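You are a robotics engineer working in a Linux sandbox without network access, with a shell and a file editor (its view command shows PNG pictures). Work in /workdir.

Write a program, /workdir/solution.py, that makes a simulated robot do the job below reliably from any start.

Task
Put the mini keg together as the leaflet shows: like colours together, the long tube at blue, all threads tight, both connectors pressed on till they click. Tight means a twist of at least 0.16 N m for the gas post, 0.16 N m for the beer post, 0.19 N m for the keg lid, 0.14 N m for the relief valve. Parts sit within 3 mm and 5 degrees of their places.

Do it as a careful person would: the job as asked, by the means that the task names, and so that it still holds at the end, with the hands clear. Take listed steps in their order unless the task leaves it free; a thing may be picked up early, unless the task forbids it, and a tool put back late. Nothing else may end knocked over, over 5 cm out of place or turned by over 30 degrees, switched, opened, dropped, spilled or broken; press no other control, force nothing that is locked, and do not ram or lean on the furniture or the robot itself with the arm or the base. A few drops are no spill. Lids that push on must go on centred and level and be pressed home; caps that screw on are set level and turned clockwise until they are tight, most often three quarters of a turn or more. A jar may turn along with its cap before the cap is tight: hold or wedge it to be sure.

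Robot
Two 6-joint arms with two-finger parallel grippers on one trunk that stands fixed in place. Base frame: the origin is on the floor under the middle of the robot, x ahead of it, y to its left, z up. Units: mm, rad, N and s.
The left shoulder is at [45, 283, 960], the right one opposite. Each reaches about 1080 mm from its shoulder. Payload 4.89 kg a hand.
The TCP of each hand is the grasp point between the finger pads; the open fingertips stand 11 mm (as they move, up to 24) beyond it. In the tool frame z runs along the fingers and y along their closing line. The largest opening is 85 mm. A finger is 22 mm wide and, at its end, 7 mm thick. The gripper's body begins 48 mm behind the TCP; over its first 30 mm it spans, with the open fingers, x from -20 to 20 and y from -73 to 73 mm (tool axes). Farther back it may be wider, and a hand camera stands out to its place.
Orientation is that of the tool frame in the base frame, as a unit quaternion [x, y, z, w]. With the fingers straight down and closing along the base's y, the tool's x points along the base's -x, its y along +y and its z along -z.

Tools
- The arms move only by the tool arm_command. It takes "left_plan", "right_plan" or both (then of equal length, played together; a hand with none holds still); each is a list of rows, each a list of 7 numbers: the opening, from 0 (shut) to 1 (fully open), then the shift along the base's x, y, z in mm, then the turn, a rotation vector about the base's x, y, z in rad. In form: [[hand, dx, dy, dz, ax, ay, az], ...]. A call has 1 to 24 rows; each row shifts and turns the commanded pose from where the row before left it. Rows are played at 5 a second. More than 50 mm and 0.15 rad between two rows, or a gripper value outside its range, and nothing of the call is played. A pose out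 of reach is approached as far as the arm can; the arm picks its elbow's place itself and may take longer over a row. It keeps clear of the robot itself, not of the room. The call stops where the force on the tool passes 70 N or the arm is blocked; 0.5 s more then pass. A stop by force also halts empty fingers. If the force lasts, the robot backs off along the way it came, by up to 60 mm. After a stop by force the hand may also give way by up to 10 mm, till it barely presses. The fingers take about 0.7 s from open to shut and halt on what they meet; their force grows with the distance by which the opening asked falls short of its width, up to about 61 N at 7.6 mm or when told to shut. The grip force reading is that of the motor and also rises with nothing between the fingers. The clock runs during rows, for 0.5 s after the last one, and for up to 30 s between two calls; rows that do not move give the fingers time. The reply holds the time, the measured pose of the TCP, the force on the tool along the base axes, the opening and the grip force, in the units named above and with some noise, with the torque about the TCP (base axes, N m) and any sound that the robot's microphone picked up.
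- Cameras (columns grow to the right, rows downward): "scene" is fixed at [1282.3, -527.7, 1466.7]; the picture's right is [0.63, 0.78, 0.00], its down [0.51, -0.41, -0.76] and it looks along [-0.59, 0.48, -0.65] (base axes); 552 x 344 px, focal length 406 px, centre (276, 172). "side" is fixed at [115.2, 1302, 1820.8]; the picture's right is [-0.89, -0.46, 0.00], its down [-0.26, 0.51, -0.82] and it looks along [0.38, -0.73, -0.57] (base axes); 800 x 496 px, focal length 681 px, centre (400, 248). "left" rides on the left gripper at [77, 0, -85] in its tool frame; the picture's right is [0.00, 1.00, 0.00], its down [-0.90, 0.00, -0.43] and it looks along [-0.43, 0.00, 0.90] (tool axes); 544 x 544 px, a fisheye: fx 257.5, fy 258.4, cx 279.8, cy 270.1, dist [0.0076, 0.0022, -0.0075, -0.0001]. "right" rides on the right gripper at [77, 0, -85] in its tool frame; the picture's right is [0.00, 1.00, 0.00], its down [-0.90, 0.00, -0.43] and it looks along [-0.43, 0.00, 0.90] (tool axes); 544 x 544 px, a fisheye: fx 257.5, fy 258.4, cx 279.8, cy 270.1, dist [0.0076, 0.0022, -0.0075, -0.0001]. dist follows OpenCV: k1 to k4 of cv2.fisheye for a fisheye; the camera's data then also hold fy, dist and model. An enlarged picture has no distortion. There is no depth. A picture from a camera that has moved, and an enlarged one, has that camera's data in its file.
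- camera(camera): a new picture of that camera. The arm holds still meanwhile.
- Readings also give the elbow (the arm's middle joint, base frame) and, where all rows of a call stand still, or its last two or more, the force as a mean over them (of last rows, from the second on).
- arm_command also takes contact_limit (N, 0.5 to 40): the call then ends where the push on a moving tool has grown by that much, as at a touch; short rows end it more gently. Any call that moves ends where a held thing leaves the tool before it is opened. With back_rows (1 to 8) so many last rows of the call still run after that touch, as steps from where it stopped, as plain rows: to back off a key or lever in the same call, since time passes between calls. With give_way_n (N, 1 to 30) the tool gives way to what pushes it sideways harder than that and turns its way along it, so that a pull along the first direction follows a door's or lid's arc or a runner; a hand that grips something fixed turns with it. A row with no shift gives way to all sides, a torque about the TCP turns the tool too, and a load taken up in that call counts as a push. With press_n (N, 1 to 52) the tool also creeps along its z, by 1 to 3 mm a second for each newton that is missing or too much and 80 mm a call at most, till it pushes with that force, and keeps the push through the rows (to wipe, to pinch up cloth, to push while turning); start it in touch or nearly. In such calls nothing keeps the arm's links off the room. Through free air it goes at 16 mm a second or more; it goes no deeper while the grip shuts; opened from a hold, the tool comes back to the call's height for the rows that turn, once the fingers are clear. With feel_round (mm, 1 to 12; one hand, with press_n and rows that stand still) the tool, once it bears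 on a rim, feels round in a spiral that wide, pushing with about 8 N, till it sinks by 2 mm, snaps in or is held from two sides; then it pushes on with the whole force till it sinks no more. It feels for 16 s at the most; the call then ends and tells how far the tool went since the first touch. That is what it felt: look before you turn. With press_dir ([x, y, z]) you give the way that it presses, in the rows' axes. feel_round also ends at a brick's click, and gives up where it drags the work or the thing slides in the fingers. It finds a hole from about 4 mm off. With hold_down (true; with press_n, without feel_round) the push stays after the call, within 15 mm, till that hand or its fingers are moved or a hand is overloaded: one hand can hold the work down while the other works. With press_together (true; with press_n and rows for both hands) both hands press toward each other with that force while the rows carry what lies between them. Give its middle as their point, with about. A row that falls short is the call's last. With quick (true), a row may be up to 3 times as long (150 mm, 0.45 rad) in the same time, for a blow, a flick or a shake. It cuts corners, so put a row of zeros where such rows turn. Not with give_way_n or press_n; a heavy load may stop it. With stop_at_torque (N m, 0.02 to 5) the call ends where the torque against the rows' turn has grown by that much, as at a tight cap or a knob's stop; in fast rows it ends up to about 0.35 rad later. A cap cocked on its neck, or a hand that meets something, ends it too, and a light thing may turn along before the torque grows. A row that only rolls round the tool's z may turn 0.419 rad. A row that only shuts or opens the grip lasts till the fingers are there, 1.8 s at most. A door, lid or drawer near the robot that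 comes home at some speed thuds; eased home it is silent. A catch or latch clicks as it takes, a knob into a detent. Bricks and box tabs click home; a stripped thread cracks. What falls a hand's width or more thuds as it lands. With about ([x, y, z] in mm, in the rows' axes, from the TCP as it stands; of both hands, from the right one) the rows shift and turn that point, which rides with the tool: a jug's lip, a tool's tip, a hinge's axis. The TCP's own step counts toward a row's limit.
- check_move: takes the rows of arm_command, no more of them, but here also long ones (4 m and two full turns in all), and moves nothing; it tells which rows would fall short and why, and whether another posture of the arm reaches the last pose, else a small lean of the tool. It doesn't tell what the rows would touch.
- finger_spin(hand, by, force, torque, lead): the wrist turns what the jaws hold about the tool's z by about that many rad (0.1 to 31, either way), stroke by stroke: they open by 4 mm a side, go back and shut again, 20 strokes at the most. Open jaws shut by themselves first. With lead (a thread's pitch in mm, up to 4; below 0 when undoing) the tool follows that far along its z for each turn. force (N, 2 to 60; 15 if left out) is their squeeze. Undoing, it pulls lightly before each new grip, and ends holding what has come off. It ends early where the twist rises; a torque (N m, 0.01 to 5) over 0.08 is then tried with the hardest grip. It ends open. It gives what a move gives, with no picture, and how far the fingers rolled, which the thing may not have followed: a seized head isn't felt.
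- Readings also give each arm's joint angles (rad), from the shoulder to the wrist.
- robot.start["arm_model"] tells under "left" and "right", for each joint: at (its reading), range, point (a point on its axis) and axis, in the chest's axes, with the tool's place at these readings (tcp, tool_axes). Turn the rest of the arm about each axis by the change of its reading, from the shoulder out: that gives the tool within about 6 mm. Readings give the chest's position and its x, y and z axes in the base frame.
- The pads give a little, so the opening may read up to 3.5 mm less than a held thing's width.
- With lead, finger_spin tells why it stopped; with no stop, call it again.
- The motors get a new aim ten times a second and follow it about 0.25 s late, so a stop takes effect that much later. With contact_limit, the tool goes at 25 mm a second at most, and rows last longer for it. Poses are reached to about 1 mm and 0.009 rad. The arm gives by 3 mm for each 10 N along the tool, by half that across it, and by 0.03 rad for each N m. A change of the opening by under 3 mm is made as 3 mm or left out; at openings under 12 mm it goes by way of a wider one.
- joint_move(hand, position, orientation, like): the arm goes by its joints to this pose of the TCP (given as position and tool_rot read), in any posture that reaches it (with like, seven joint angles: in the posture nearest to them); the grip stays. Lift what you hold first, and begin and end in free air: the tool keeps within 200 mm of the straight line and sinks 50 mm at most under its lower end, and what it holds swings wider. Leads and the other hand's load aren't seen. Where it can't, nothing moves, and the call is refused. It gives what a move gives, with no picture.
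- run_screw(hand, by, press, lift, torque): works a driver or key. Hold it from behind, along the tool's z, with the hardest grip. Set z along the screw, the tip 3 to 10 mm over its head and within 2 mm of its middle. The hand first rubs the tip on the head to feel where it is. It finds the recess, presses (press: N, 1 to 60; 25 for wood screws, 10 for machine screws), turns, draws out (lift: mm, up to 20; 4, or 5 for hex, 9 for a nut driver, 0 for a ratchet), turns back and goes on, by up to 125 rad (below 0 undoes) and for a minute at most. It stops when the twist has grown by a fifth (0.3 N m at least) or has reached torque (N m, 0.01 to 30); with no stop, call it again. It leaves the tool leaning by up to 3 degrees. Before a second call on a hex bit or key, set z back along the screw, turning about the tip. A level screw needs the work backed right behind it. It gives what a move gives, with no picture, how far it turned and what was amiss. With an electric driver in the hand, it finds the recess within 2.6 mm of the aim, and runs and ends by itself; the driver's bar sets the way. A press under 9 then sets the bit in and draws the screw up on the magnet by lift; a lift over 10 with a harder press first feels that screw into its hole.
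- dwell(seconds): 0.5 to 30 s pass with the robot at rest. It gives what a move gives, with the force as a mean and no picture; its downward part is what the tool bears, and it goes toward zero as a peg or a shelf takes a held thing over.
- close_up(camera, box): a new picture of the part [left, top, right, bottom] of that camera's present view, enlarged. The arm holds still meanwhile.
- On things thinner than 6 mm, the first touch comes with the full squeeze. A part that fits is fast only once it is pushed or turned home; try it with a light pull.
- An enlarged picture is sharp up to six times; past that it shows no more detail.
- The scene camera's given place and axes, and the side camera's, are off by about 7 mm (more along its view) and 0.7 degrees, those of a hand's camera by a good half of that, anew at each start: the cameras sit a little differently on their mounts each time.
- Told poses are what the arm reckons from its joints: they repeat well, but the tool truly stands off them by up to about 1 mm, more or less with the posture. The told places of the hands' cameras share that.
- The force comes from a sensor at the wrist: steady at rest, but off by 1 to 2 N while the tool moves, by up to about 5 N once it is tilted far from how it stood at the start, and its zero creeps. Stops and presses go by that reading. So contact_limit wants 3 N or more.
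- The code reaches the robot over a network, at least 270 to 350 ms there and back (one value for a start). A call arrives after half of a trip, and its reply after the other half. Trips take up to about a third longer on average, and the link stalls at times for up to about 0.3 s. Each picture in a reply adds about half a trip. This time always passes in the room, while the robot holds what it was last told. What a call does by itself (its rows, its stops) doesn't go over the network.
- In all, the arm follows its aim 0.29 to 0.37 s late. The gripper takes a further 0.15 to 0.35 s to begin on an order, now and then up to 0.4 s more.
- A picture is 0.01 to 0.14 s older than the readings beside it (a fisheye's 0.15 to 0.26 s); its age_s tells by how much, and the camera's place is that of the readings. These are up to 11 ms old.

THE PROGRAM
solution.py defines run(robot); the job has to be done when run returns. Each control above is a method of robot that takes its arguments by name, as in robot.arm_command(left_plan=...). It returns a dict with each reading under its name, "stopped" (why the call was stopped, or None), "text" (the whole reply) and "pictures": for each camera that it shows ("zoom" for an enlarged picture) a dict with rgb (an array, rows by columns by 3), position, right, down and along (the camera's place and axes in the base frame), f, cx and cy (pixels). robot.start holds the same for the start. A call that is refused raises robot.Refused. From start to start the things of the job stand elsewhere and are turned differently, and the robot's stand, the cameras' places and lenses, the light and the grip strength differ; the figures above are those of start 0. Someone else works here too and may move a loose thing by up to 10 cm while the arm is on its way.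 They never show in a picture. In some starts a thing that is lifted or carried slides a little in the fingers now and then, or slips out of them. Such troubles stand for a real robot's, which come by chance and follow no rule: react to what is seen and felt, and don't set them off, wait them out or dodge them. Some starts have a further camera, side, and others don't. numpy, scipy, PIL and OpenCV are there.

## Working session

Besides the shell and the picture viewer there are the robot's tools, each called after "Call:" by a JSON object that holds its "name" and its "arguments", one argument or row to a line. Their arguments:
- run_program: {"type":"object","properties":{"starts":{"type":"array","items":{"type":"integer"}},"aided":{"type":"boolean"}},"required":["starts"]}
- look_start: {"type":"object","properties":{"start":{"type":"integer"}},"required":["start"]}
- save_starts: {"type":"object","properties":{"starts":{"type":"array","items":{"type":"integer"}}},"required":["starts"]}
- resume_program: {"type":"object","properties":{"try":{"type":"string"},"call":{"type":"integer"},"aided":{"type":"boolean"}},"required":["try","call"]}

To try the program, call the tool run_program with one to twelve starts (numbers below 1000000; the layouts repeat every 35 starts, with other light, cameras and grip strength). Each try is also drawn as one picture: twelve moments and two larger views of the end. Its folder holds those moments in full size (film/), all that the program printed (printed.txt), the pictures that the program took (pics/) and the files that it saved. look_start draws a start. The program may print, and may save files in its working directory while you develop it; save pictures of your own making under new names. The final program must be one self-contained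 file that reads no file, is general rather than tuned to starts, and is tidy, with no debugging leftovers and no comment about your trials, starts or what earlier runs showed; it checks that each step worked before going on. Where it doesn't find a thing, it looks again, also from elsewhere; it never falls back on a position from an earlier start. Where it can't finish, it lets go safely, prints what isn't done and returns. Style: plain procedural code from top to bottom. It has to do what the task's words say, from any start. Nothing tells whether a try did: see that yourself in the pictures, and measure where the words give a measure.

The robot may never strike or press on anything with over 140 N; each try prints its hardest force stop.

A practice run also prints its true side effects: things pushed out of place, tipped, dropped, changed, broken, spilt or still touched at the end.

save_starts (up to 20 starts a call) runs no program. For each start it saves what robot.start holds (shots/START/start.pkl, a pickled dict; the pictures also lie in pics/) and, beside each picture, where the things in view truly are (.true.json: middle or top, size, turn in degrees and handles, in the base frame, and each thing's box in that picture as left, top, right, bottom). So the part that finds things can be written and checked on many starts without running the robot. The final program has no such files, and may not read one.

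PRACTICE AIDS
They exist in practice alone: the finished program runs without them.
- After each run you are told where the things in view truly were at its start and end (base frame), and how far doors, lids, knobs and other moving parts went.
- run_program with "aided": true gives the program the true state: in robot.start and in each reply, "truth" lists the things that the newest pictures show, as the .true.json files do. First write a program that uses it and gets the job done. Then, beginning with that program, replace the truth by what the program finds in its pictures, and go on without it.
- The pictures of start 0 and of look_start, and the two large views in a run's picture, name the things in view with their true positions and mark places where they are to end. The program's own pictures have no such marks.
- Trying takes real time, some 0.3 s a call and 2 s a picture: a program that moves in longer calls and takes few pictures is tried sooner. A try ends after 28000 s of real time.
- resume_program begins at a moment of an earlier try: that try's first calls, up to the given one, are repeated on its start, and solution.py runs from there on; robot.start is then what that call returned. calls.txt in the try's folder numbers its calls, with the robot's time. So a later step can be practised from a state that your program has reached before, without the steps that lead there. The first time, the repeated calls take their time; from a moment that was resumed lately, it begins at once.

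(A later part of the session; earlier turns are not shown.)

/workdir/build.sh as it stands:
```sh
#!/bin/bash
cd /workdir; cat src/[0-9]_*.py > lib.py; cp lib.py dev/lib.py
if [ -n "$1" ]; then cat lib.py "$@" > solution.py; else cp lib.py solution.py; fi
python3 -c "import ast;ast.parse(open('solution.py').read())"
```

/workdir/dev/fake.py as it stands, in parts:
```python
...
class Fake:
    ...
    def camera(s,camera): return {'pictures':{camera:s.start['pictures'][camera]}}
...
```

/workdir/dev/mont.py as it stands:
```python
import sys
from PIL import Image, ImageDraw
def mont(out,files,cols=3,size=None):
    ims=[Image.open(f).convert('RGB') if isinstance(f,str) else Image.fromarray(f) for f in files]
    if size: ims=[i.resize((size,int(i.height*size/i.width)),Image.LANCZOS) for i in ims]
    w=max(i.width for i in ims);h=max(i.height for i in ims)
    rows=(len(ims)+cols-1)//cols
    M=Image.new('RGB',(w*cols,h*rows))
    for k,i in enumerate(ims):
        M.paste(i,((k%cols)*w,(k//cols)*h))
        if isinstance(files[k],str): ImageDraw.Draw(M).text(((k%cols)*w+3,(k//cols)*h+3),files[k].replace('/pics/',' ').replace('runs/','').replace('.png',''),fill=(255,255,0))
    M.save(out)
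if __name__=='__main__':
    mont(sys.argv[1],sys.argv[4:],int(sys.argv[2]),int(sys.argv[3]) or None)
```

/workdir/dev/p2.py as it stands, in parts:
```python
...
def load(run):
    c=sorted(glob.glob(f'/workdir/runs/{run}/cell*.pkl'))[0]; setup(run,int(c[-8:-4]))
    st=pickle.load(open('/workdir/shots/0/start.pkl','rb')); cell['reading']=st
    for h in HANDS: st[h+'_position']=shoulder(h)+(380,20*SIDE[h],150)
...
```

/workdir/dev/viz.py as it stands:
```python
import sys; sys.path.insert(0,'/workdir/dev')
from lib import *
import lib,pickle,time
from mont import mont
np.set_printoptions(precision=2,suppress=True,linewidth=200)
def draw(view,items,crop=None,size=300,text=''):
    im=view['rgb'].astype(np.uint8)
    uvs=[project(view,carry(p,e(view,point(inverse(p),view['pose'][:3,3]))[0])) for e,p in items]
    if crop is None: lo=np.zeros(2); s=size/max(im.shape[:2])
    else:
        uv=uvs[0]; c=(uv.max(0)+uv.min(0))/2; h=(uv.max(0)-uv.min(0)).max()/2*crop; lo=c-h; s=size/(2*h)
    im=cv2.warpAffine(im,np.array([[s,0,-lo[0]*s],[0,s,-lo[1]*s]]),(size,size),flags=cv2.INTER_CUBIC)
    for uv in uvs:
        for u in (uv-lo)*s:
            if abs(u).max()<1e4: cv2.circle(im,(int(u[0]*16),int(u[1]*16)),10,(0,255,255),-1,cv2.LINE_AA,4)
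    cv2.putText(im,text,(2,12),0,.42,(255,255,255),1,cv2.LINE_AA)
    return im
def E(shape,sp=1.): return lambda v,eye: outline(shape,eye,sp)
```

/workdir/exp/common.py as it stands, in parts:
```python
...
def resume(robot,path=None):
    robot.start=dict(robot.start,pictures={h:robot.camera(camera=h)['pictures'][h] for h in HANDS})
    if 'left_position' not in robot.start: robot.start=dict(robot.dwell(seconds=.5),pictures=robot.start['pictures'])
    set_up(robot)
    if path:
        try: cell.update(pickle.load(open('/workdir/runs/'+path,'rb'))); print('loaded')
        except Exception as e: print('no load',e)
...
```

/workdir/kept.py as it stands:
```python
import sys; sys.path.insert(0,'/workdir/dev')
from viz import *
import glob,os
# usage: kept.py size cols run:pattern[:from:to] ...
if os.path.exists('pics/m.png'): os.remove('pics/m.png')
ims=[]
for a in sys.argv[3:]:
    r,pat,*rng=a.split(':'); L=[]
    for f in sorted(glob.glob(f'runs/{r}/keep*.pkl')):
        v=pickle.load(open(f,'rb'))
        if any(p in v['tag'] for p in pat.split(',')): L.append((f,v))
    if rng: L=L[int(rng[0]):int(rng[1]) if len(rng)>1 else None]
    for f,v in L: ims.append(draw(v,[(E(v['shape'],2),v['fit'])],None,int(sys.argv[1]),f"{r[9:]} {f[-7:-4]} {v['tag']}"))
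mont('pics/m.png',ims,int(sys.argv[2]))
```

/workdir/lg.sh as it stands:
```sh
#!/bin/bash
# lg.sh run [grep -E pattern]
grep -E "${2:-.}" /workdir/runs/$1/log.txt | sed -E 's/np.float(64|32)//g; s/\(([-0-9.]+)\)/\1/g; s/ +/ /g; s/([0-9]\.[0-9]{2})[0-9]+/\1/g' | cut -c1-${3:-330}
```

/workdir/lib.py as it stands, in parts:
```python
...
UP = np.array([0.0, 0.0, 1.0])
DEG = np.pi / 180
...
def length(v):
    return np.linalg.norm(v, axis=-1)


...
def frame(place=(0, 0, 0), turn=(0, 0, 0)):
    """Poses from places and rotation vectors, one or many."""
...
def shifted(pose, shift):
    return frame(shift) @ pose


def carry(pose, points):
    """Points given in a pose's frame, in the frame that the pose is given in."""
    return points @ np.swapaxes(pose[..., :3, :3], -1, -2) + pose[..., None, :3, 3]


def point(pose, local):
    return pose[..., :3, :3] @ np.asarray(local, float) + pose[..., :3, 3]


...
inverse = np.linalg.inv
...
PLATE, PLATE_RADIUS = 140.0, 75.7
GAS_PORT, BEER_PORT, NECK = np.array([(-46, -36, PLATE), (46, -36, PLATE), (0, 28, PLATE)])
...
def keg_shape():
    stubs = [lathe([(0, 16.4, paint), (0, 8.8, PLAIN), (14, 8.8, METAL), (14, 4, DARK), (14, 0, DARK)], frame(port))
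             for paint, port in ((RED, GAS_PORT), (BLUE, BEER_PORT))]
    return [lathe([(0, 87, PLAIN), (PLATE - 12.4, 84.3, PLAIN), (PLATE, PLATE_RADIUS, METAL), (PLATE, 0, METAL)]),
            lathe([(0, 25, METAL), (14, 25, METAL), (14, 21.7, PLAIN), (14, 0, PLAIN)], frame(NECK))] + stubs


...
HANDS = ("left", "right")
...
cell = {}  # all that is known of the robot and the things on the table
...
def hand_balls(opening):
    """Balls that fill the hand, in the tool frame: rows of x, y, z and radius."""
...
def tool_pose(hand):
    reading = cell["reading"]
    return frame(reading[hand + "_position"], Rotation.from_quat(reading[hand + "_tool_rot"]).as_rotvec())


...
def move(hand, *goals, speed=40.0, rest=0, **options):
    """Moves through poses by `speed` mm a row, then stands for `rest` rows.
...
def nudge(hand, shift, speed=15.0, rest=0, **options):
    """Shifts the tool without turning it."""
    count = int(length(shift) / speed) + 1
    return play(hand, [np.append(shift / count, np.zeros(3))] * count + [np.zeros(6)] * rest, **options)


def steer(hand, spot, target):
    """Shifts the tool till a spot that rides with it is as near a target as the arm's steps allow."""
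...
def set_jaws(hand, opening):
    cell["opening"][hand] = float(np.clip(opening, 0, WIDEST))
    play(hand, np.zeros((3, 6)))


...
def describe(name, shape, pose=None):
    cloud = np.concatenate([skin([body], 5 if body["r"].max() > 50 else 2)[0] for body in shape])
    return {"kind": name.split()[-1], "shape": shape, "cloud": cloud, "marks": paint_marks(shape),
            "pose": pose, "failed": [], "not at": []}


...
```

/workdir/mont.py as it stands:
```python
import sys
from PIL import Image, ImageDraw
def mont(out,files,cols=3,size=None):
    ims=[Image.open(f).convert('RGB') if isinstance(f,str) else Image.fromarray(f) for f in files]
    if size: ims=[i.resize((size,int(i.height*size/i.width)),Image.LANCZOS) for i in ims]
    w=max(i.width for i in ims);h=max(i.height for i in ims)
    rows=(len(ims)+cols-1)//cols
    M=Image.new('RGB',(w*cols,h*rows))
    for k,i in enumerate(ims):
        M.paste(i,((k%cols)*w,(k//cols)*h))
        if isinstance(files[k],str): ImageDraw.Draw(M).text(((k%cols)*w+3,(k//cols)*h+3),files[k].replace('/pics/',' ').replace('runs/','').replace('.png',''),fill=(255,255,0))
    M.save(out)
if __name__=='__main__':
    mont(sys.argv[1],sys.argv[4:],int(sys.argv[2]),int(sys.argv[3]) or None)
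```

```bash
cd /workdir && export OMP_NUM_THREADS=1 OPENBLAS_NUM_THREADS=1 && cat > dev/y2.py <<'E'
import sys; sys.path.insert(0,'/workdir/dev')
from viz import *
import glob,re,os
R=[]
for d in sorted(glob.glob('/workdir/runs/02[34]_start*')):
    seat=None
    for f in sorted(glob.glob(d+'/keep*.pkl')):
        v=pickle.load(open(f,'rb'))
        if v['tag']=='seat': seat=v
        if v['tag']=='on gas post': break
    else: continue
    T=shifted(seat['tool'],-42*UP); P=carry(seat['fit'],BEER_PORT+np.outer(np.arange(20,41.1,3),UP)); Q=carry(inverse(T),P)
    b=hand_balls(seat['opening']); gap=(length(Q[:,None]-b[:,:3])-b[:,3]).min()-3
    R.append((round(gap,1),d[14:],Q[-1].round(),seat['opening'],open(d+'/calls.log').read().count('thud')))
for r in sorted(R,key=lambda r:r[0]): print(*r)
E
python3 dev/y2.py; cat runs/025*/log.txt | cut -c1-200 | tail -14; cat exp/r1.py
```

```text
3.8 023_start0 [-29. -32. -60.] 25.2 0
8.5 023_start9 [-33.  -5. -65.] 25.2 0
9.6 024_start15 [-26. -64. -41.] 27.1 3
14.1 024_start21 [ -0. -73. -38.] 27.3 0
22.8 024_start18 [-47.  -0. -58.] 25.1 0
26.4 023_start3 [  0. -81. -27.] 25.2 0
28.6 024_start13 [  3.  82. -22.] 27.2 0
29.5 023_start11 [ -8.  83. -22.] 27.3 3
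44.9 023_start1 [-67.  -2. -42.] 17.2 0
49.0 024_start16 [ 16. -91.   4.] 25.7 0
57.7 023_start10 [ 26. -91.  17.] 27.2 0
62.2 024_start14 [ 25. -91.  22.] 25.1 0
64.4 024_start19 [18. 92. 26.] 25.6 0
67.9 024_start22 [43. 83. 43.] 27.3 0
68.9 024_start17 [ 37. -89.  31.] 27.4 1
71.7 023_start8 [ 38. -45.  88.] 16.9 2
73.9 024_start20 [ 10. -58.  89.] 16.8 0
75.1 023_start4 [ 4. 92. 40.] 16.4 0
75.3 023_start5 [77. 46. 62.] 25.2 0
77.1 023_start6 [69. 37. 79.] 25.2 0
77.3 024_start12 [ 70. -29.  80.] 25.1 0
[758.2  55.5 930.9] [0.0, 1.7, 2.3] False None
[('mini keg', [783.0, 85.0, 817.0], 0), ('poppet', [748.0, 38.0, 906.0], 0), ('poppet', [838.0, 61.0, 906.0], 0), ('keg lid', [907.0, 317.0, 764.0], 0), ('mini keg leaflet', [1142.0, 7.0, 873.0], 0)]
[758.1  55.4 926.4] [0.1, 1.4, 2.4] False None
[('mini keg', [783.0, 85.0, 817.0], 0), ('poppet', [748.0, 38.0, 906.0], 0), ('poppet', [838.0, 61.0, 906.0], 0), ('keg lid', [907.0, 317.0, 764.0], 0), ('mini keg leaflet', [1142.0, 7.0, 873.0], 0)]
[758.2  55.2 923.8] [0.3, 1.8, 2.1] False None
[('mini keg', [783.0, 85.0, 817.0], 0), ('poppet', [748.0, 38.0, 906.0], 0), ('poppet', [838.0, 61.0, 906.0], 0), ('keg lid', [907.0, 317.0, 764.0], 0), ('mini keg leaflet', [1142.0, 7.0, 873.0], 0)]
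[758.1  55.3 920.6] [0.6, 1.8, 2.1] False None
[('mini keg', [783.0, 85.0, 817.0], 0), ('poppet', [748.0, 38.0, 906.0], 0), ('poppet', [838.0, 61.0, 906.0], 0), ('keg lid', [907.0, 317.0, 764.0], 0), ('mini keg leaflet', [1142.0, 7.0, 873.0], 0)]
[758.1  55.  917. ] [0.4, 2.0, 2.2] False None
[('mini keg', [783.0, 85.0, 817.0], 0), ('poppet', [748.0, 38.0, 906.0], 0), ('poppet', [838.0, 61.0, 906.0], 0), ('keg lid', [907.0, 317.0, 764.0], 0), ('mini keg leaflet', [1142.0, 7.0, 873.0], 0)]
[758.   55.8 914.2] [0.1, 1.6, 2.0] False None
[('mini keg', [783.0, 85.0, 817.0], 0), ('poppet', [748.0, 38.0, 906.0], 1), ('poppet', [838.0, 61.0, 906.0], 0), ('keg lid', [907.0, 317.0, 764.0], 0), ('mini keg leaflet', [1142.0, 7.0, 873.0], 0)]
[757.8  55.6 911.3] [0.4, 2.0, 2.3] False None
[('mini keg', [783.0, 85.0, 817.0], 0), ('poppet', [747.0, 39.0, 906.0], 1), ('poppet', [905.0, 74.0, 745.0], 90), ('keg lid', [907.0, 317.0, 764.0], 0), ('mini keg leaflet', [1142.0, 7.0, 873.0], 0)]

def main(robot):
    resume(robot,'024_start15/cell0248.pkl')
    cell['aim']={h:tool_pose(h) for h in HANDS}; cell['opening']['left']=18.4
    P=point(cell['things']['keg']['pose'],BEER_PORT+35*UP)
    cams={}
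    for c in ('scene','side'):
        try: p=robot.camera(camera=c)['pictures'][c]; cams[c]=project(make_view(p,camera_pose(p)),P)
        except Exception as e: print(e)
    for step in (12,6,4,3,3,3,3,3):
        nudge('left',-step*UP,speed=1.2,contact_limit=4)
        print(tool_pose('left')[:3,3],cell['reading']['left_wrist_force'],heard('thud'),cell['reading']['stopped'])
        for c,u in cams.items(): r=robot.close_up(camera=c,box=[int(x) for x in (*(u-(46,29)),*(u+(46,29)))])
        snapshot('left',P,50)
        t=r['truth']; t=t.get('things') if isinstance(t,dict) else t
        print([(x['name'],x['centre'],x['tilt']) for x in t if not isinstance(x,str) and ('poppet' in x['name'] or 'keg' in x['name'])])
```

```bash
cd /workdir && cat > exp/r3.py <<'E'

def main(robot):
    resume(robot,'024_start15/cell0248.pkl')
    cell['aim']={h:tool_pose(h) for h in HANDS}; cell['opening']['left']=18.4
    K=cell['things']['keg']['pose']; P=point(K,BEER_PORT+41*UP); G=np.array([747.3,38.6,0])
    def rep(s):
        t=robot.camera(camera='side')['truth']; t=t.get('things') if isinstance(t,dict) else t
        L=[[int(v) for v in (*x['centre'],x['tilt'])] for x in t if not isinstance(x,str) and (x['name'] in('poppet','gas post','mini keg'))]
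        print(s,tool_pose('left')[:3,3],cell['reading']['left_wrist_force'],bool(cell['reading']['stopped']),point(inverse(tool_pose('left')),P).round(),L)
    def yaw(a): move('left',frame(G,a*DEG*UP)@frame(-G)@T,speed=3,rest=1)
    T=tool_pose('left'); spot=point(inverse(T),G+926*UP); yaw(15); yaw(30); steer('left',spot,G+926*UP); rep('away')
    nudge('left',-28*UP,speed=1.2,contact_limit=4)
    for dx,dy in [(0,-1.3),(1,-1.3),(-1,-1.3),(0,-2.3),(1,-2.3),(-1,-2.3),(1,-.5),(0,-.5),(0,-1.3)]:
        steer('left',spot,G+(dx,dy,898))
        nudge('left',-14*UP,speed=1.2,contact_limit=4); rep('down')
        nudge('left',(898-point(tool_pose('left'),spot)[2])*UP,speed=2,contact_limit=6); rep('  up')
    nudge('left',-14*UP,speed=1.2,contact_limit=4); rep('down')
    G=point(tool_pose('left'),spot)*(1,1,0); T=tool_pose('left')
    for a in (-15,-22,-26,-30,-33,-36): yaw(a); rep(a)
E
./build.sh exp/common.py exp/r3.py
```

```text
(no output)
```

Call:
{"name": "resume_program", "arguments": {
  "try": "024_start15",
  "call": 280,
  "aided": true
}}

```text
start 15: the program ran to its end; ended at 685 s after 76 calls; force stops 0; side effects: wj gas post is still touched; picture: runs/029_start15/film.png
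truly, at the start (base frame, mm): mini keg middle [813.0, 70.0, 817.0], turned 14.0 degrees; short dip tube middle [924.0, 412.0, 770.0], turned -47.0 degrees; poppet middle [826.0, 338.0, 754.0], turned 134.0 degrees; long dip tube middle [940.0, -337.0, 819.0], turned -98.0 degrees; poppet middle [942.0, -290.0, 754.0], turned 36.0 degrees; gas post middle [752.0, 304.0, 762.0], turned 39.0 degrees; gas connector middle [828.0, 463.0, 755.0], turned 27.0 degrees; beer post middle [725.0, -173.0, 753.0], turned 112.0 degrees; beer connector middle [793.0, -382.0, 752.0], turned -88.0 degrees; keg lid middle [907.0, 317.0, 764.0], turned 20.0 degrees; relief valve middle [761.0, -285.0, 762.0], turned 165.0 degrees; beer fitting board middle [857.0, -285.0, 762.0], turned -98.0 degrees
truly, at the end (base frame, mm): mini keg middle [783.0, 84.0, 817.0], turned 14.0 degrees; poppet middle [837.0, 61.0, 906.0], turned -170.0 degrees; gas post middle [747.0, 38.0, 908.0], turned 89.0 degrees; gas connector middle [828.0, 463.0, 755.0], turned 27.0 degrees; beer post middle [725.0, -173.0, 753.0], turned 112.0 degrees; beer connector middle [793.0, -382.0, 752.0], turned -88.0 degrees; keg lid middle [907.0, 317.0, 764.0], turned 20.0 degrees; relief valve middle [761.0, -285.0, 762.0], turned 165.0 degrees; kitchen scale tare button middle [415.0, -664.0, 839.0], slid to -0.0 (shut 0.0, open 2.0); gas fitting board middle [846.0, 375.0, 753.0], turned -74.0 degrees; mini keg leaflet middle [1142.0, 7.0, 873.0], turned -92.0 degrees; beer fitting board middle [857.0, -285.0, 762.0], turned -98.0 degrees; kitchen scale middle [470.0, -750.0, 829.0], turned 180.0 degrees
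truly, parts that move: kitchen scale tare button slides from 0 (shut) to 2 (open) mm: -0 at the start, -0 to -0 on the way, -0 at the end
```

```bash
cd /workdir && ./lg.sh 029_start15 . 220 | tr -d ','
```

```text
loaded
away [748.1 58.2 948.6] [0.7 1.6 0.6] False [-24. -89. 16.] [[783 85 817 0] [748 38 906 0] [838 61 906 0] [747 39 946 0]]
down [749.2 57.2 917.7] [0.7 1.1 2.3] True [ -2. -88. -6.] [[783 85 817 0] [748 38 906 0] [838 61 906 0] [748 38 916 0]]
 up [749.1 57.1 920.6] [0.4 1.0 0.9] False [ -5. -88. -4.] [[783 85 817 0] [748 38 906 0] [838 61 906 0] [748 38 918 0]]
down [750.2 57.4 917.6] [0.8 1.4 2.0] True [ -2. -87. -6.] [[783 85 817 0] [748 38 906 0] [838 61 906 0] [749 38 915 0]]
 up [749.9 57.5 920.7] [0.8 1.5 0.8] False [ -4. -87. -4.] [[783 85 817 0] [748 38 906 0] [838 61 906 0] [749 38 918 0]]
down [747.1 57.1 917.7] [0.5 1.2 1.7] True [ -2. -90. -6.] [[783 85 817 0] [748 38 906 0] [838 61 906 0] [746 38 916 0]]
 up [747.2 56.9 920.3] [0.4 1.5 0.8] False [ -5. -90. -5.] [[783 85 817 0] [748 38 906 0] [838 61 906 0] [746 38 918 0]]
down [748.7 56.5 917.5] [0.3 1.3 1.5] True [ -3. -88. -7.] [[783 85 817 0] [748 38 906 0] [838 61 906 0] [748 37 915 0]]
 up [748.6 56.5 920.5] [0.7 1.2 0.2] False [ -5. -88. -5.] [[783 85 817 0] [748 38 906 0] [838 61 906 0] [748 37 918 0]]
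down [749.6 56.6 917.8] [0.7 1.2 1.8] True [ -3. -87. -7.] [[783 85 817 0] [748 38 906 0] [838 61 906 0] [749 38 915 0]]
 up [749.7 56.7 920.6] [0.5 1.0 0.7] False [ -5. -87. -5.] [[783 85 817 0] [748 38 906 0] [838 61 906 0] [749 38 918 0]]
down [747.5 56.8 917.6] [0.6 1.3 1.9] True [ -3. -89. -7.] [[783 85 817 0] [748 38 906 0] [838 61 906 0] [746 38 915 0]]
 up [747.4 56.7 920.7] [0.6 1.2 0.4] False [ -5. -90. -5.] [[783 85 817 0] [748 38 906 0] [838 61 906 0] [746 38 919 0]]
down [749.9 58.5 917.6] [0.5 1.8 1.9] True [ -1. -87. -5.] [[783 85 817 0] [748 38 906 0] [838 61 906 0] [749 40 916 0]]
 up [749.7 58.9 920.7] [0.7 1.3 0.7] False [ -3. -87. -3.] [[783 85 817 0] [748 38 906 0] [838 61 906 0] [749 40 918 0]]
down [748.5 59.1 917.6] [0.6 1.7 1.5] True [ -1. -89. -5.] [[783 85 817 0] [748 38 906 0] [838 61 906 0] [748 40 915 0]]
 up [748.6 58.9 920.3] [0.6 1.0 0.4] False [ -3. -88. -3.] [[783 85 817 0] [748 38 906 0] [838 61 906 0] [748 40 918 0]]
down [747.7 57.9 910.2] [0.6 1.0 1.6] True [ 3. -89. -11.] [[783 85 817 0] [747 38 906 0] [837 61 906 0] [747 39 908 0]]
 up [747.7 57.8 910.2] [0.1 2.5 0.9] True [ 3. -89. -11.] [[783 85 817 0] [747 38 906 0] [837 61 906 0] [747 39 908 0]]
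down [747.7 57.9 910.2] [0.9 1.0 2.0] True [ 3. -89. -11.] [[783 85 817 0] [747 38 906 0] [837 61 906 0] [747 39 908 0]]
-15 [752.7 56.9 910. ] [-2.9 2.6 2.3] False [-12. -80. -27.] [[783 85 817 0] [747 38 906 0] [837 61 906 0] [747 39 908 0]]
-22 [754.9 56.1 910.1] [-2.8 3.1 1.8] False [-19. -73. -34.] [[783 84 817 0] [747 38 906 0] [837 61 906 0] [747 39 908 0]]
-26 [756.3 55.1 909.9] [-2.3 2.9 -0.1] False [-23. -69. -38.] [[783 84 817 0] [747 38 906 0] [837 61 906 0] [747 38 908 0]]
-30 [758.3 53.7 910. ] [-0.7 -0.5 0.1] False [-26. -63. -41.] [[783 84 817 0] [748 37 906 0] [838 61 906 0] [748 38 908 0]]
-33 [758.5 53.8 909.9] [-1.6 -1.1 -0.5] False [-28. -61. -43.] [[783 84 817 0] [747 38 906 0] [837 61 906 0] [747 38 908 0]]
-36 [759.4 53.1 909.9] [-1.3 -0.3 -2.2] False [-30. -57. -45.] [[783 84 817 0] [747 38 906 0] [837 61 906 0] [747 38 908 0]]
```

```bash
cd /workdir; cat > exp/r3.py <<'E'

def main(robot):
    resume(robot,'024_start15/cell0248.pkl')
    cell['aim']={h:tool_pose(h) for h in HANDS}; cell['opening']['left']=18.4
    K=cell['things']['keg']['pose']; P=point(K,BEER_PORT+41*UP); G=np.array([747.3,38.6,0])
    def rep(s):
        t=robot.camera(camera='side')['truth']; t=t.get('things') if isinstance(t,dict) else t
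        L=[[int(v) for v in (*x['centre'],x['tilt'])] for x in t if not isinstance(x,str) and (x['name'] in('poppet','gas post'))]
        print(s,tool_pose('left')[:3,3],cell['reading']['left_wrist_force'],bool(cell['reading']['stopped']),L)
    def yaw(a): move('left',frame(G,a*DEG*UP)@frame(-G)@tool_pose('left'),speed=3,rest=1)
    for z in (914.5,916,913,915):
        nudge('left',(z-tool_pose('left')[2,3])*UP,speed=1.2,contact_limit=4); rep('down')
        set_jaws('left',37.4); rep('  open')
        nudge('left',(910-tool_pose('left')[2,3])*UP); set_jaws('left',18.4); yaw(12); yaw(12)
        nudge('left',6.5*UP,speed=1.2,contact_limit=6); rep('  lifted'); yaw(-12); yaw(-12)
E
./build.sh exp/common.py exp/r3.py
```

```text
(no output)
```

Call:
{"name": "resume_program", "arguments": {
  "try": "024_start15",
  "call": 280,
  "aided": true
}}

```text
start 15: the program ran to its end; ended at 670 s after 51 calls; force stops 0; side effects: wj gas post is still touched; picture: runs/030_start15/film.png
truly, at the start (base frame, mm): mini keg middle [813.0, 70.0, 817.0], turned 14.0 degrees; short dip tube middle [924.0, 412.0, 770.0], turned -47.0 degrees; poppet middle [826.0, 338.0, 754.0], turned 134.0 degrees; long dip tube middle [940.0, -337.0, 819.0], turned -98.0 degrees; poppet middle [942.0, -290.0, 754.0], turned 36.0 degrees; gas post middle [752.0, 304.0, 762.0], turned 39.0 degrees; gas connector middle [828.0, 463.0, 755.0], turned 27.0 degrees; beer post middle [725.0, -173.0, 753.0], turned 112.0 degrees; beer connector middle [793.0, -382.0, 752.0], turned -88.0 degrees; keg lid middle [907.0, 317.0, 764.0], turned 20.0 degrees; relief valve middle [761.0, -285.0, 762.0], turned 165.0 degrees; beer fitting board middle [857.0, -285.0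, 762.0], turned -98.0 degrees
truly, at the end (base frame, mm): mini keg middle [749.0, 97.0, 817.0], turned 49.0 degrees; gas post middle [746.0, 39.0, 908.0], turned 77.0 degrees; gas connector middle [828.0, 463.0, 755.0], turned 27.0 degrees; beer post middle [725.0, -173.0, 753.0], turned 112.0 degrees; beer connector middle [793.0, -382.0, 752.0], turned -88.0 degrees; keg lid middle [907.0, 317.0, 764.0], turned 20.0 degrees; relief valve middle [761.0, -285.0, 762.0], turned 165.0 degrees; kitchen scale tare button middle [415.0, -664.0, 839.0], slid to -0.0 (shut 0.0, open 2.0); gas fitting board middle [846.0, 375.0, 753.0], turned -74.0 degrees; mini keg leaflet middle [1142.0, 7.0, 873.0], turned -92.0 degrees; beer fitting board middle [857.0, -285.0, 762.0], turned -98.0 degrees; kitchen scale middle [470.0, -750.0, 829.0], turned 180.0 degrees
truly, parts that move: kitchen scale tare button slides from 0 (shut) to 2 (open) mm: -0 at the start, -0 to -0 on the way, -0 at the end
```

```bash
cd /workdir && ./lg.sh 030_start15 . 220 | tr -d ','; for r in runs/02[34]_start*; do grep -h "lowered .* post" $r/log.txt | sed -E 's/ +/ /g; s/ lowered //; s/ post//; s/\[[^]]* ([-0-9.]+) ?\]/\1/' | tr '\n' ';'; echo; done
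```

```text
loaded
down [758.2 55.9 914.1] [0.6 1.2 2.3] False [[748 38 906 1] [838 61 906 0] [747 39 912 0]]
 open [758.2 55.8 914. ] [0.6 1.5 2.8] False [[747 39 906 0] [838 61 906 0] [748 39 908 0]]
 lifted [750.4 57.9 910.2] [0.2 1.6 2.1] True [[747 39 906 0] [849 11 816 57] [747 39 908 0]]
down [757.1 55.7 909.9] [-0.1 2.0 2.1] True [[746 39 906 0] [906 -149 745 90] [746 39 908 0]]
 open [758.1 56.2 909.9] [0.1 1.9 2.3] False [[746 39 906 0] [906 -149 745 90] [746 39 908 0]]
 lifted [750.2 58.8 916.5] [0.5 1.8 0.8] False [[747 39 906 0] [906 -149 745 90] [747 38 915 1]]
down [758.4 55.6 913. ] [0.3 1.7 2.3] False [[747 39 906 0] [906 -149 745 90] [746 38 911 1]]
 open [758.4 55.5 913.1] [0.2 1.8 2.8] False [[746 39 906 0] [906 -149 745 90] [747 39 908 0]]
 lifted [750. 58.9 910. ] [0.6 1.9 2.8] True [[746 39 906 0] [906 -149 745 90] [746 39 908 1]]
down [758. 55.4 909.4] [0.3 2.1 2.3] True [[746 39 906 0] [906 -149 745 90] [746 39 908 0]]
 open [758.3 55.2 908.4] [0.2 2.0 2.4] False [[746 39 906 0] [906 -149 745 90] [746 39 908 0]]
 lifted [750.6 59.1 911.1] [0.9 1.7 1.9] True [[746 39 906 0] [906 -149 745 90] [746 39 908 1]]
gas True 3.5 7.13 0.3;beer True 3.5 7.58 0.8;
gas True 3.5 7.13 0.3;beer True 3.5 8.35 0.3;
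gas True 3.5 7.28 0.3;beer True 5.5 7.33 0.6;
gas True 3.5 6.5 0.5;beer False 8.5 7.84 0.4;

gas True 3.5 6.98 0.2;beer True 3.5 6.19 0.2;
gas True 3.5 7.46 0.2;beer True 3.5 7.25 0.3;
gas True 3.5 7.33 0.0;beer True 3.5 6.57 0.7;
gas True 3.5 7.38 0.2;beer True 6.0 7.43 0.4;

gas True 3.5 7.34 0.2;beer True 5.0 6.58 0.3;
gas True 3.5 7.25 0.3;beer True 3.5 7.53 0.5;
gas True 3.5 7.51 0.4;beer True 3.5 6.62 0.6;
gas True 3.5 7.44 0.2;beer True 3.5 7.45 0.4;
gas True 3.5 7. 0.2;beer True 3.5 6.48 0.5;
gas True 3.5 6.41 0.2;
gas True 3.5 6.8 0.3;beer True 6.0 7.32 0.5;
gas True 3.5 7.34 0.5;beer True 3.5 12.71 0.2;
gas True 3.5 7.68 0.3;beer True 5.5 8.26 0.3;
gas True 3.5 9.12 0.1;beer True 3.5 6.5 0.4;
gas True 3.5 7.6 0.4;beer True 6.5 7.79 0.7;
gas True 7.5 7.61 0.7;beer True 5.5 9.41 0.1;
gas True 3.5 6.96 0.6;beer True 6.0 7.43 0.6;
```

```bash
cd /workdir; sed -n '/^short tube/,/DONE short/p' runs/024_start16/log.txt > runs/024_start16/x.txt; sed -E 's/np.float(64|32)//g; s/\(([-0-9.]+)\)/\1/g; s/ +/ /g; s/([0-9]\.[0-9]{2})[0-9]+/\1/g' runs/024_start16/x.txt | grep -v 'still\|gripped' | cut -c1-130 | head -70; echo ------; sed -n '/^gas poppet/,/DONE gas poppet/p' runs/024_start22/log.txt | sed -E 's/np.float(64|32)//g; s/\(([-0-9.]+)\)/\1/g; s/ +/ /g; s/([0-9]\.[0-9]{2})[0-9]+/\1/g' | cut -c1-130 | head -50
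```

```text
short tube 78 162.1
 inspect short tube [0.21, 0.02, 0.01] 0.38 [909.63 244.36 769.58] -0.9
 plan left 45 7.7 2.5 False
 tip [0. 0.] 0.27 0.17
 in hand short tube 0.47 0.48 [-0.1 0.41 0.01] [-0.31 -0.09 -0.31] -0.1
 HELD TRUE [0.84 0.3 0.17] tilt 0 0.2
short tube 96 208.7
 inspect short tube [0.32, 0.05, 0.02] 0.38 [745.38 217.59 754.02] -0.9
 plan left 80 7.7 0.7 True
 tip [0. 0.] 0.3 0.11
 in hand short tube 0.42 0.42 [0.86 0.29 0.77] [-0.06 0.2 -0.34] 0.2
 HELD TRUE [ 1.22 -0.25 -0.32] tilt 87 87.2
 setting 3.7 79.78
 tip [0. 0.] 0.39 0.1
 in hand short tube 0.43 0.43 [-0.4 0.38 -0.08] [-0.06 0.03 -0.32] -0.1
 HELD TRUE [ 0.83 -0.07 0.33] tilt 1 0.4
 keg 0.21 [-0.24 0.09 -0.02]
 lowered short tube False 1.0 [ 0.13 -0.11 5.65] 0.8
 SET FAILED
 setting 3.4 79.75
 tip [0. 0.] 0.38 0.1
 in hand short tube 0.43 0.43 [0.1 0.11 0.04] [-0.02 -0.49 -0.11] -0.6
 HELD TRUE [0.46 0.36 0.08] tilt 0 0.2
 keg 0.22 [ 0.05 -0.21 -0.02]
 lowered short tube True 1.0 [ 0.22 -0.42 7.58] 0.2
 lowered short tube True 1.0 [ 0.87 -0.14 9.03] 0.7
 lowered short tube True 1.0 [0.14 1.87 8.51] 0.5
 lowered short tube True 1.0 [-0.79 1. 8.68] 0.6
 lowered short tube True 1.0 [-1.1 -0.21 8.54] 0.7
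 lowered short tube True 1.0 [-0.93 -1.48 8.36] 0.4
 lowered short tube True 1.0 [ 0.32 -1.28 8.07] 0.5
 SET FAILED
short tube 169 338.6
 inspect short tube [0.32, 0.04, 0.02] 0.39 [744.97 215.35 753.92] -0.9
 plan left 80 7.7 0.7 True
 tip [0.5 0. ] 0.28 0.12
 in hand short tube 0.41 0.41 [0.52 0.37 0.81] [-0.05 0.53 -0.3 ] -0.0
 HELD TRUE [ 0.71 -0.58 -0.29] tilt 87 86.7
 setting 4.2 79.43
 tip [0. 0.] 0.38 0.1
 in hand short tube 0.42 0.42 [-0.18 0.26 -0.08] [-0.03 -0.33 -0.17] -0.4
 HELD TRUE [ 0.39 -0.63 0.63] tilt 1 0.6
 keg 0.22 [-0.38 -2.36 -0.02]
 lowered short tube True 1.0 [0.5 0.65 6.82] 0.2
 lowered short tube True 1.0 [0.88 0.07 7.12] 0.0
 lowered short tube True 1.0 [0.79 1.57 7.14] 0.1
 lowered short tube True 1.0 [-0.83 1.29 7.08] 0.2
 lowered short tube True 1.0 [-1.73 -2.04 7.08] 0.5
 lowered short tube True 1.0 [-1.48 -1.98 6.99] 0.0
 lowered short tube True 1.0 [ 0.17 -1.38 7. ] 0.2
 SET FAILED
 setting 3.9 79.76
 tip [0. 0.] 0.36 0.09
 in hand short tube 0.4 0.4 [0.19 0.64 0.4 ] [-0.15 0.43 -0.85] 0.4
 HELD TRUE [ 0.87 -0.12 -0.05] tilt 1 0.6
 keg 0.23 [-0.01 -2.36 -0. ]
 lowered short tube True 1.0 [-0.09 0.04 6.76] 0.4
 lowered short tube True 1.0 [ 2.06 -0.66 6.87] 0.2
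 lowered short tube False 1.0 [0.62 2.35 2.36] 0.5
 on seat short tube 0.3 [ 1.28 -1.68 -0.27] 0.3 [ -0.14 0.18 -26.13] 0.7 -78.9
 TRUE short tube [-45.27 -35.78 135. ] 0 -18.0 [-26. 17.] keg [755.0, -67.0, 817.0] 116.0 call 249
DONE short tube
------
gas poppet 144 288.8
 inspect gas poppet [0.29, 0.03] 0.37 [923.57 153.25 745.35] 0.6
 plan left 135 9.4 3.0 False
 still there gas poppet 0.37 1.0 [-0.05 -0.5 0.56]
 gripped gas poppet 9.2 [-1.0, 1.5, -1.2] [-0.18 0.23 -0.11]
 in hand gas poppet 0.45 0.46 [0.08 0.14 0.31] [-0.55 1.21 0.55] 2.4
 HELD TRUE [-0.63 0.46 -0.93] tilt 90 88.2
gas poppet 164 341.7
 inspect gas poppet [0.23] 0.3 [745.02 238.49 752.69] -1.5
 plan left 80 9.4 0.7 True
 still there gas poppet 0.37 1.0 [-0.2 0.49 -0.35]
 gripped gas poppet 9.2 [-0.7, -0.2, 1.1] [-0.06 -0.38 -0.33]
 in hand gas poppet 0.34 0.33 [0.54 0.14 0.17] [ 0.01 -0.77 0.04] -0.8
 HELD TRUE [-0.58 -0.91 -0.71] tilt 90 86.9
 setting inf 80.83
 SET FAILED
 setting inf 80.83
 SET FAILED
gas poppet 183 380.1
 inspect gas poppet [0.23] 0.32 [746.31 237.81 754.11] 0.2
 plan left 45 9.4 3.0 True
 still there gas poppet 0.37 1.0 [-0.06 0.09 0.02]
 gripped gas poppet 9.2 [0.4, 1.5, -0.4] [ 0.25 0.31 -0.21]
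 in hand gas poppet 0.34 0.35 [-0.12 0.21 -0.13] [-0.11 -0.67 -0.11] -0.7
 HELD TRUE [-0.63 -0.35 0.19] tilt 90 89.3
 setting 2.1 45.48
 in hand gas poppet 0.31 0.31 [-0.22 0.22 -0.21] [-0.21 -0.48 -0.22] 0.5
 HELD TRUE [-0.51 0.2 -0.1 ] tilt 1 0.6
 keg 0.34 [0.2 0.64 0.06]
 lowered gas poppet True 8.7 [ 0.15 -0.26 11.71] 0.2
 on seat gas poppet 0.35 [0.04 0.28 0.96] 0.39 [ 0.49 -0.1 11.55] 0.9 -59.7
 TRUE poppet3 [-45.89 -35.97 166. ] 0 163.0 [11. 41.] keg [846.0, -114.0, 817.0] -44.0 call 214
DONE gas poppet
```

```bash
cd /workdir && sed -n '110,127p' runs/024_start16/calls.log | grep -v close | cut -c1-215; rm -f pics/m.png; python3 kept.py 330 4 '024_start16:seat:0:4'
```

```text
111 242.3 arm_c l x24 o0.0 [ -70.2 -138.3 101.8] [-1.58 0.25 1.28] -> p[667.7 82.2 928.5] f[-1.9 -2.2 1.4] t[0.3 0.0 0.33] w7.6 j1.96
112 246.1 arm_c l x14 o0.0 [ 151.5 -140.2 20.6] [-0.46 0.4 -0.03] -> p[819.2 -57.3 948.5] f[-1.74 -3.16 2.02] t[0.35 0.0 0.44] w7.6 j2.82
114 248.3 arm_c l x4 o0.0 [-41.9 -15.4 0.8] [ 0. 0. -0.] -> p[777.0 -72.8 949.7] f[-2.62 -2.69 1.55] t[0.39 0.02 0.4] w7.6 j2.84
116 250.6 arm_c l x3 o0.0 [21.2 7.2 0.1] [0. 0. 0.] -> p[798.2 -64.9 949.1] f[-2.5 -2.4 1.9] t[0.36 0.0 0.42] w7.6 j2.83
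117 252.8 arm_c {contact_limit: 5} l x6 o0.0 [ 0. 0. -18.] [0. 0. 0.] -> p[798.5 -65.7 931.7] f[-1.98 -2.32 2.05] t[0.38 0.05 0.33] w7.6 j2.83
120 255.2 arm_c l x2 o0.0 [-0.7 0.1 -3.9] [0. 0. 0.] -> p[797.3 -65.1 927.6] f[-2.4 -2.8 1.4] t[0.32 -0.01 0.44] w7.6 j2.83
121 256.6 arm_c l x2 o0.0 [ 0.5 -0.5 0.2] [0. 0. 0.] -> p[797.4 -66.0 927.5] f[-2.7 -2.6 1.1] t[0.27 -0.03 0.46] w7.6 j2.83
122 259.3 arm_c {contact_limit: 4} l x9 o0.0 [ 0. 0. -10.7] [0. 0. 0.] -> p[797.7 -65.7 917.4] f[-2.1 -2.2 1.6] t[0.31 0.02 0.37] w7.6 j2.83
123 260.8 arm_c {contact_limit: 8} l x2 o0.0 [ 0. 0. -5.6] [0. 0. 0.] -> p[798.0 -66.1 916.7] f[-2.9 -1.9 2.1] t[0.34 -0.02 0.44] w7.6 j2.81 stopped in row 2 (left hand): the force on the tool changed by as much as 
124 263.2 arm_c l x7 o0.0 [ 0. 0. 33.3] [0. 0. 0.] -> p[798.1 -66.1 949.6] f[-2.6 -1.9 1.3] t[0.27 -0.02 0.39] w7.6 j2.83
125 264.8 arm_c l x3 o0.0 [20.6 7.8 0.3] [-0.01 0. -0. ] -> p[818.4 -57.9 950.2] f[-2.67 -3.28 1.63] t[0.3 -0.02 0.51] w7.6 j2.84
127 267.0 arm_c l x4 o0.0 [-41.2 -14.9 -0.6] [ 0. 0. -0.] -> p[777.1 -73.0 949.7] f[-2.69 -2.51 1.68] t[0.36 0.03 0.36] w7.6 j2.86
```

View /workdir/pics/m.png

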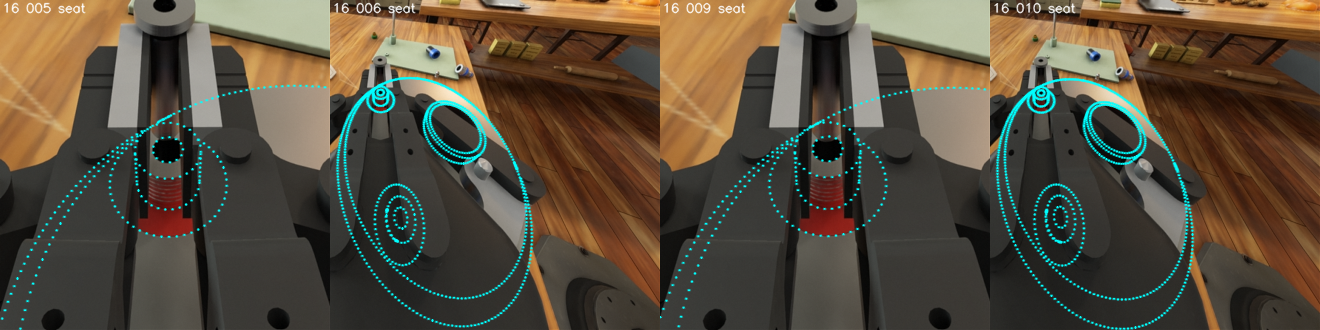

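```bash
cd /workdir && export OMP_NUM_THREADS=1 OPENBLAS_NUM_THREADS=1 && cat > dev/y3.py <<'E'
import sys; sys.path.insert(0,'/workdir/dev')
from viz import *
import glob
L=[v for v in (pickle.load(open(f,'rb')) for f in sorted(glob.glob('/workdir/runs/024_start16/keep*.pkl'))[:22]) if v['tag']=='seat'][::2]
k=describe('keg',keg_shape()); c=k['cloud'][k['cloud'][:,2]>PLATE-1]
for v,h in zip(L,(5.65,8.5,7.1,6.8)):
    T=shifted(v['tool'],(h-21)*UP); Q=carry(inverse(T)@v['fit'],c); b=hand_balls(7.7)
    g=length(Q[:,None]-b[:,:3])-b[:,3]; i,j=np.unravel_index(g.argmin(),g.shape)
    print(h,'stub',point(inverse(T)@v['fit'],BEER_PORT+14*UP),'neck',point(inverse(T)@v['fit'],NECK+14*UP),'gap',g.min().round(1),Q[i],b[j])
E
python3 dev/y3.py; sed -n '133,146p;240,244p' runs/024_start16/calls.log | grep contact | cut -c1-150
```

```text
5.65 stub [-33.97  12.39 -64.26] neck [-23.75  70.12 -11.58] gap 7.0 [-17.58   3.58  26.83] [-10.9    3.85  24.73   0.  ]
8.5 stub [-35.21  11.67 -63.41] neck [-26.32  69.62 -10.74] gap 9.8 [-20.62   3.47  26.15] [-10.9    3.85  24.73   0.  ]
7.1 stub [-33.94  11.68 -61.75] neck [-24.27  70.03  -9.65] gap 7.5 [-18.28   3.23  26.05] [-10.9    3.85  24.73   0.  ]
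6.8 stub [-33.93  11.45 -60.5 ] neck [-22.97  70.    -8.88] gap 7.2 [-18.09   3.66  25.29] [-10.9    3.85  24.73   0.  ]
134 277.0 arm_c {contact_limit: 4} l x10 o0.0 [ 0. 0. -10.8] [0. 0. 0.] -> p[797.9 -65.9 918.0] f[-2.3 -4.2 5.5] t[0.58 0.16 0.48] w7.6 j2.86 stopped 
138 282.7 arm_c {contact_limit: 4} l x4 o0.0 [ 0. 0. -4.6] [0. 0. 0.] -> p[798.5 -65.3 919.2] f[-2.9 -3.3 1.7] t[0.3 0.03 0.37] w7.6 j2.88 stopped in 
143 289.9 arm_c {contact_limit: 4} l x6 o0.0 [ 0. 0. -6.8] [0. 0. 0.] -> p[797.9 -63.4 918.8] f[-3.7 -2.8 1.7] t[0.33 -0.02 0.59] w7.6 j2.87 stopped i
240 453.3 arm_c {contact_limit: 4} l x4 o0.0 [ 0. 0. -4.7] [0. 0. 0.] -> p[798.3 -67.8 915.3] f[-2.6 -2.5 1.0] t[0.24 -0.04 0.44] w7.6 j2.81
241 454.6 arm_c {contact_limit: 8} l x2 o0.0 [ 0. 0. -4.1] [0. 0. 0.] -> p[798.3 -67.5 912.7] f[-2.0 -2.2 4.1] t[0.46 0.09 0.34] w7.6 j2.79
```

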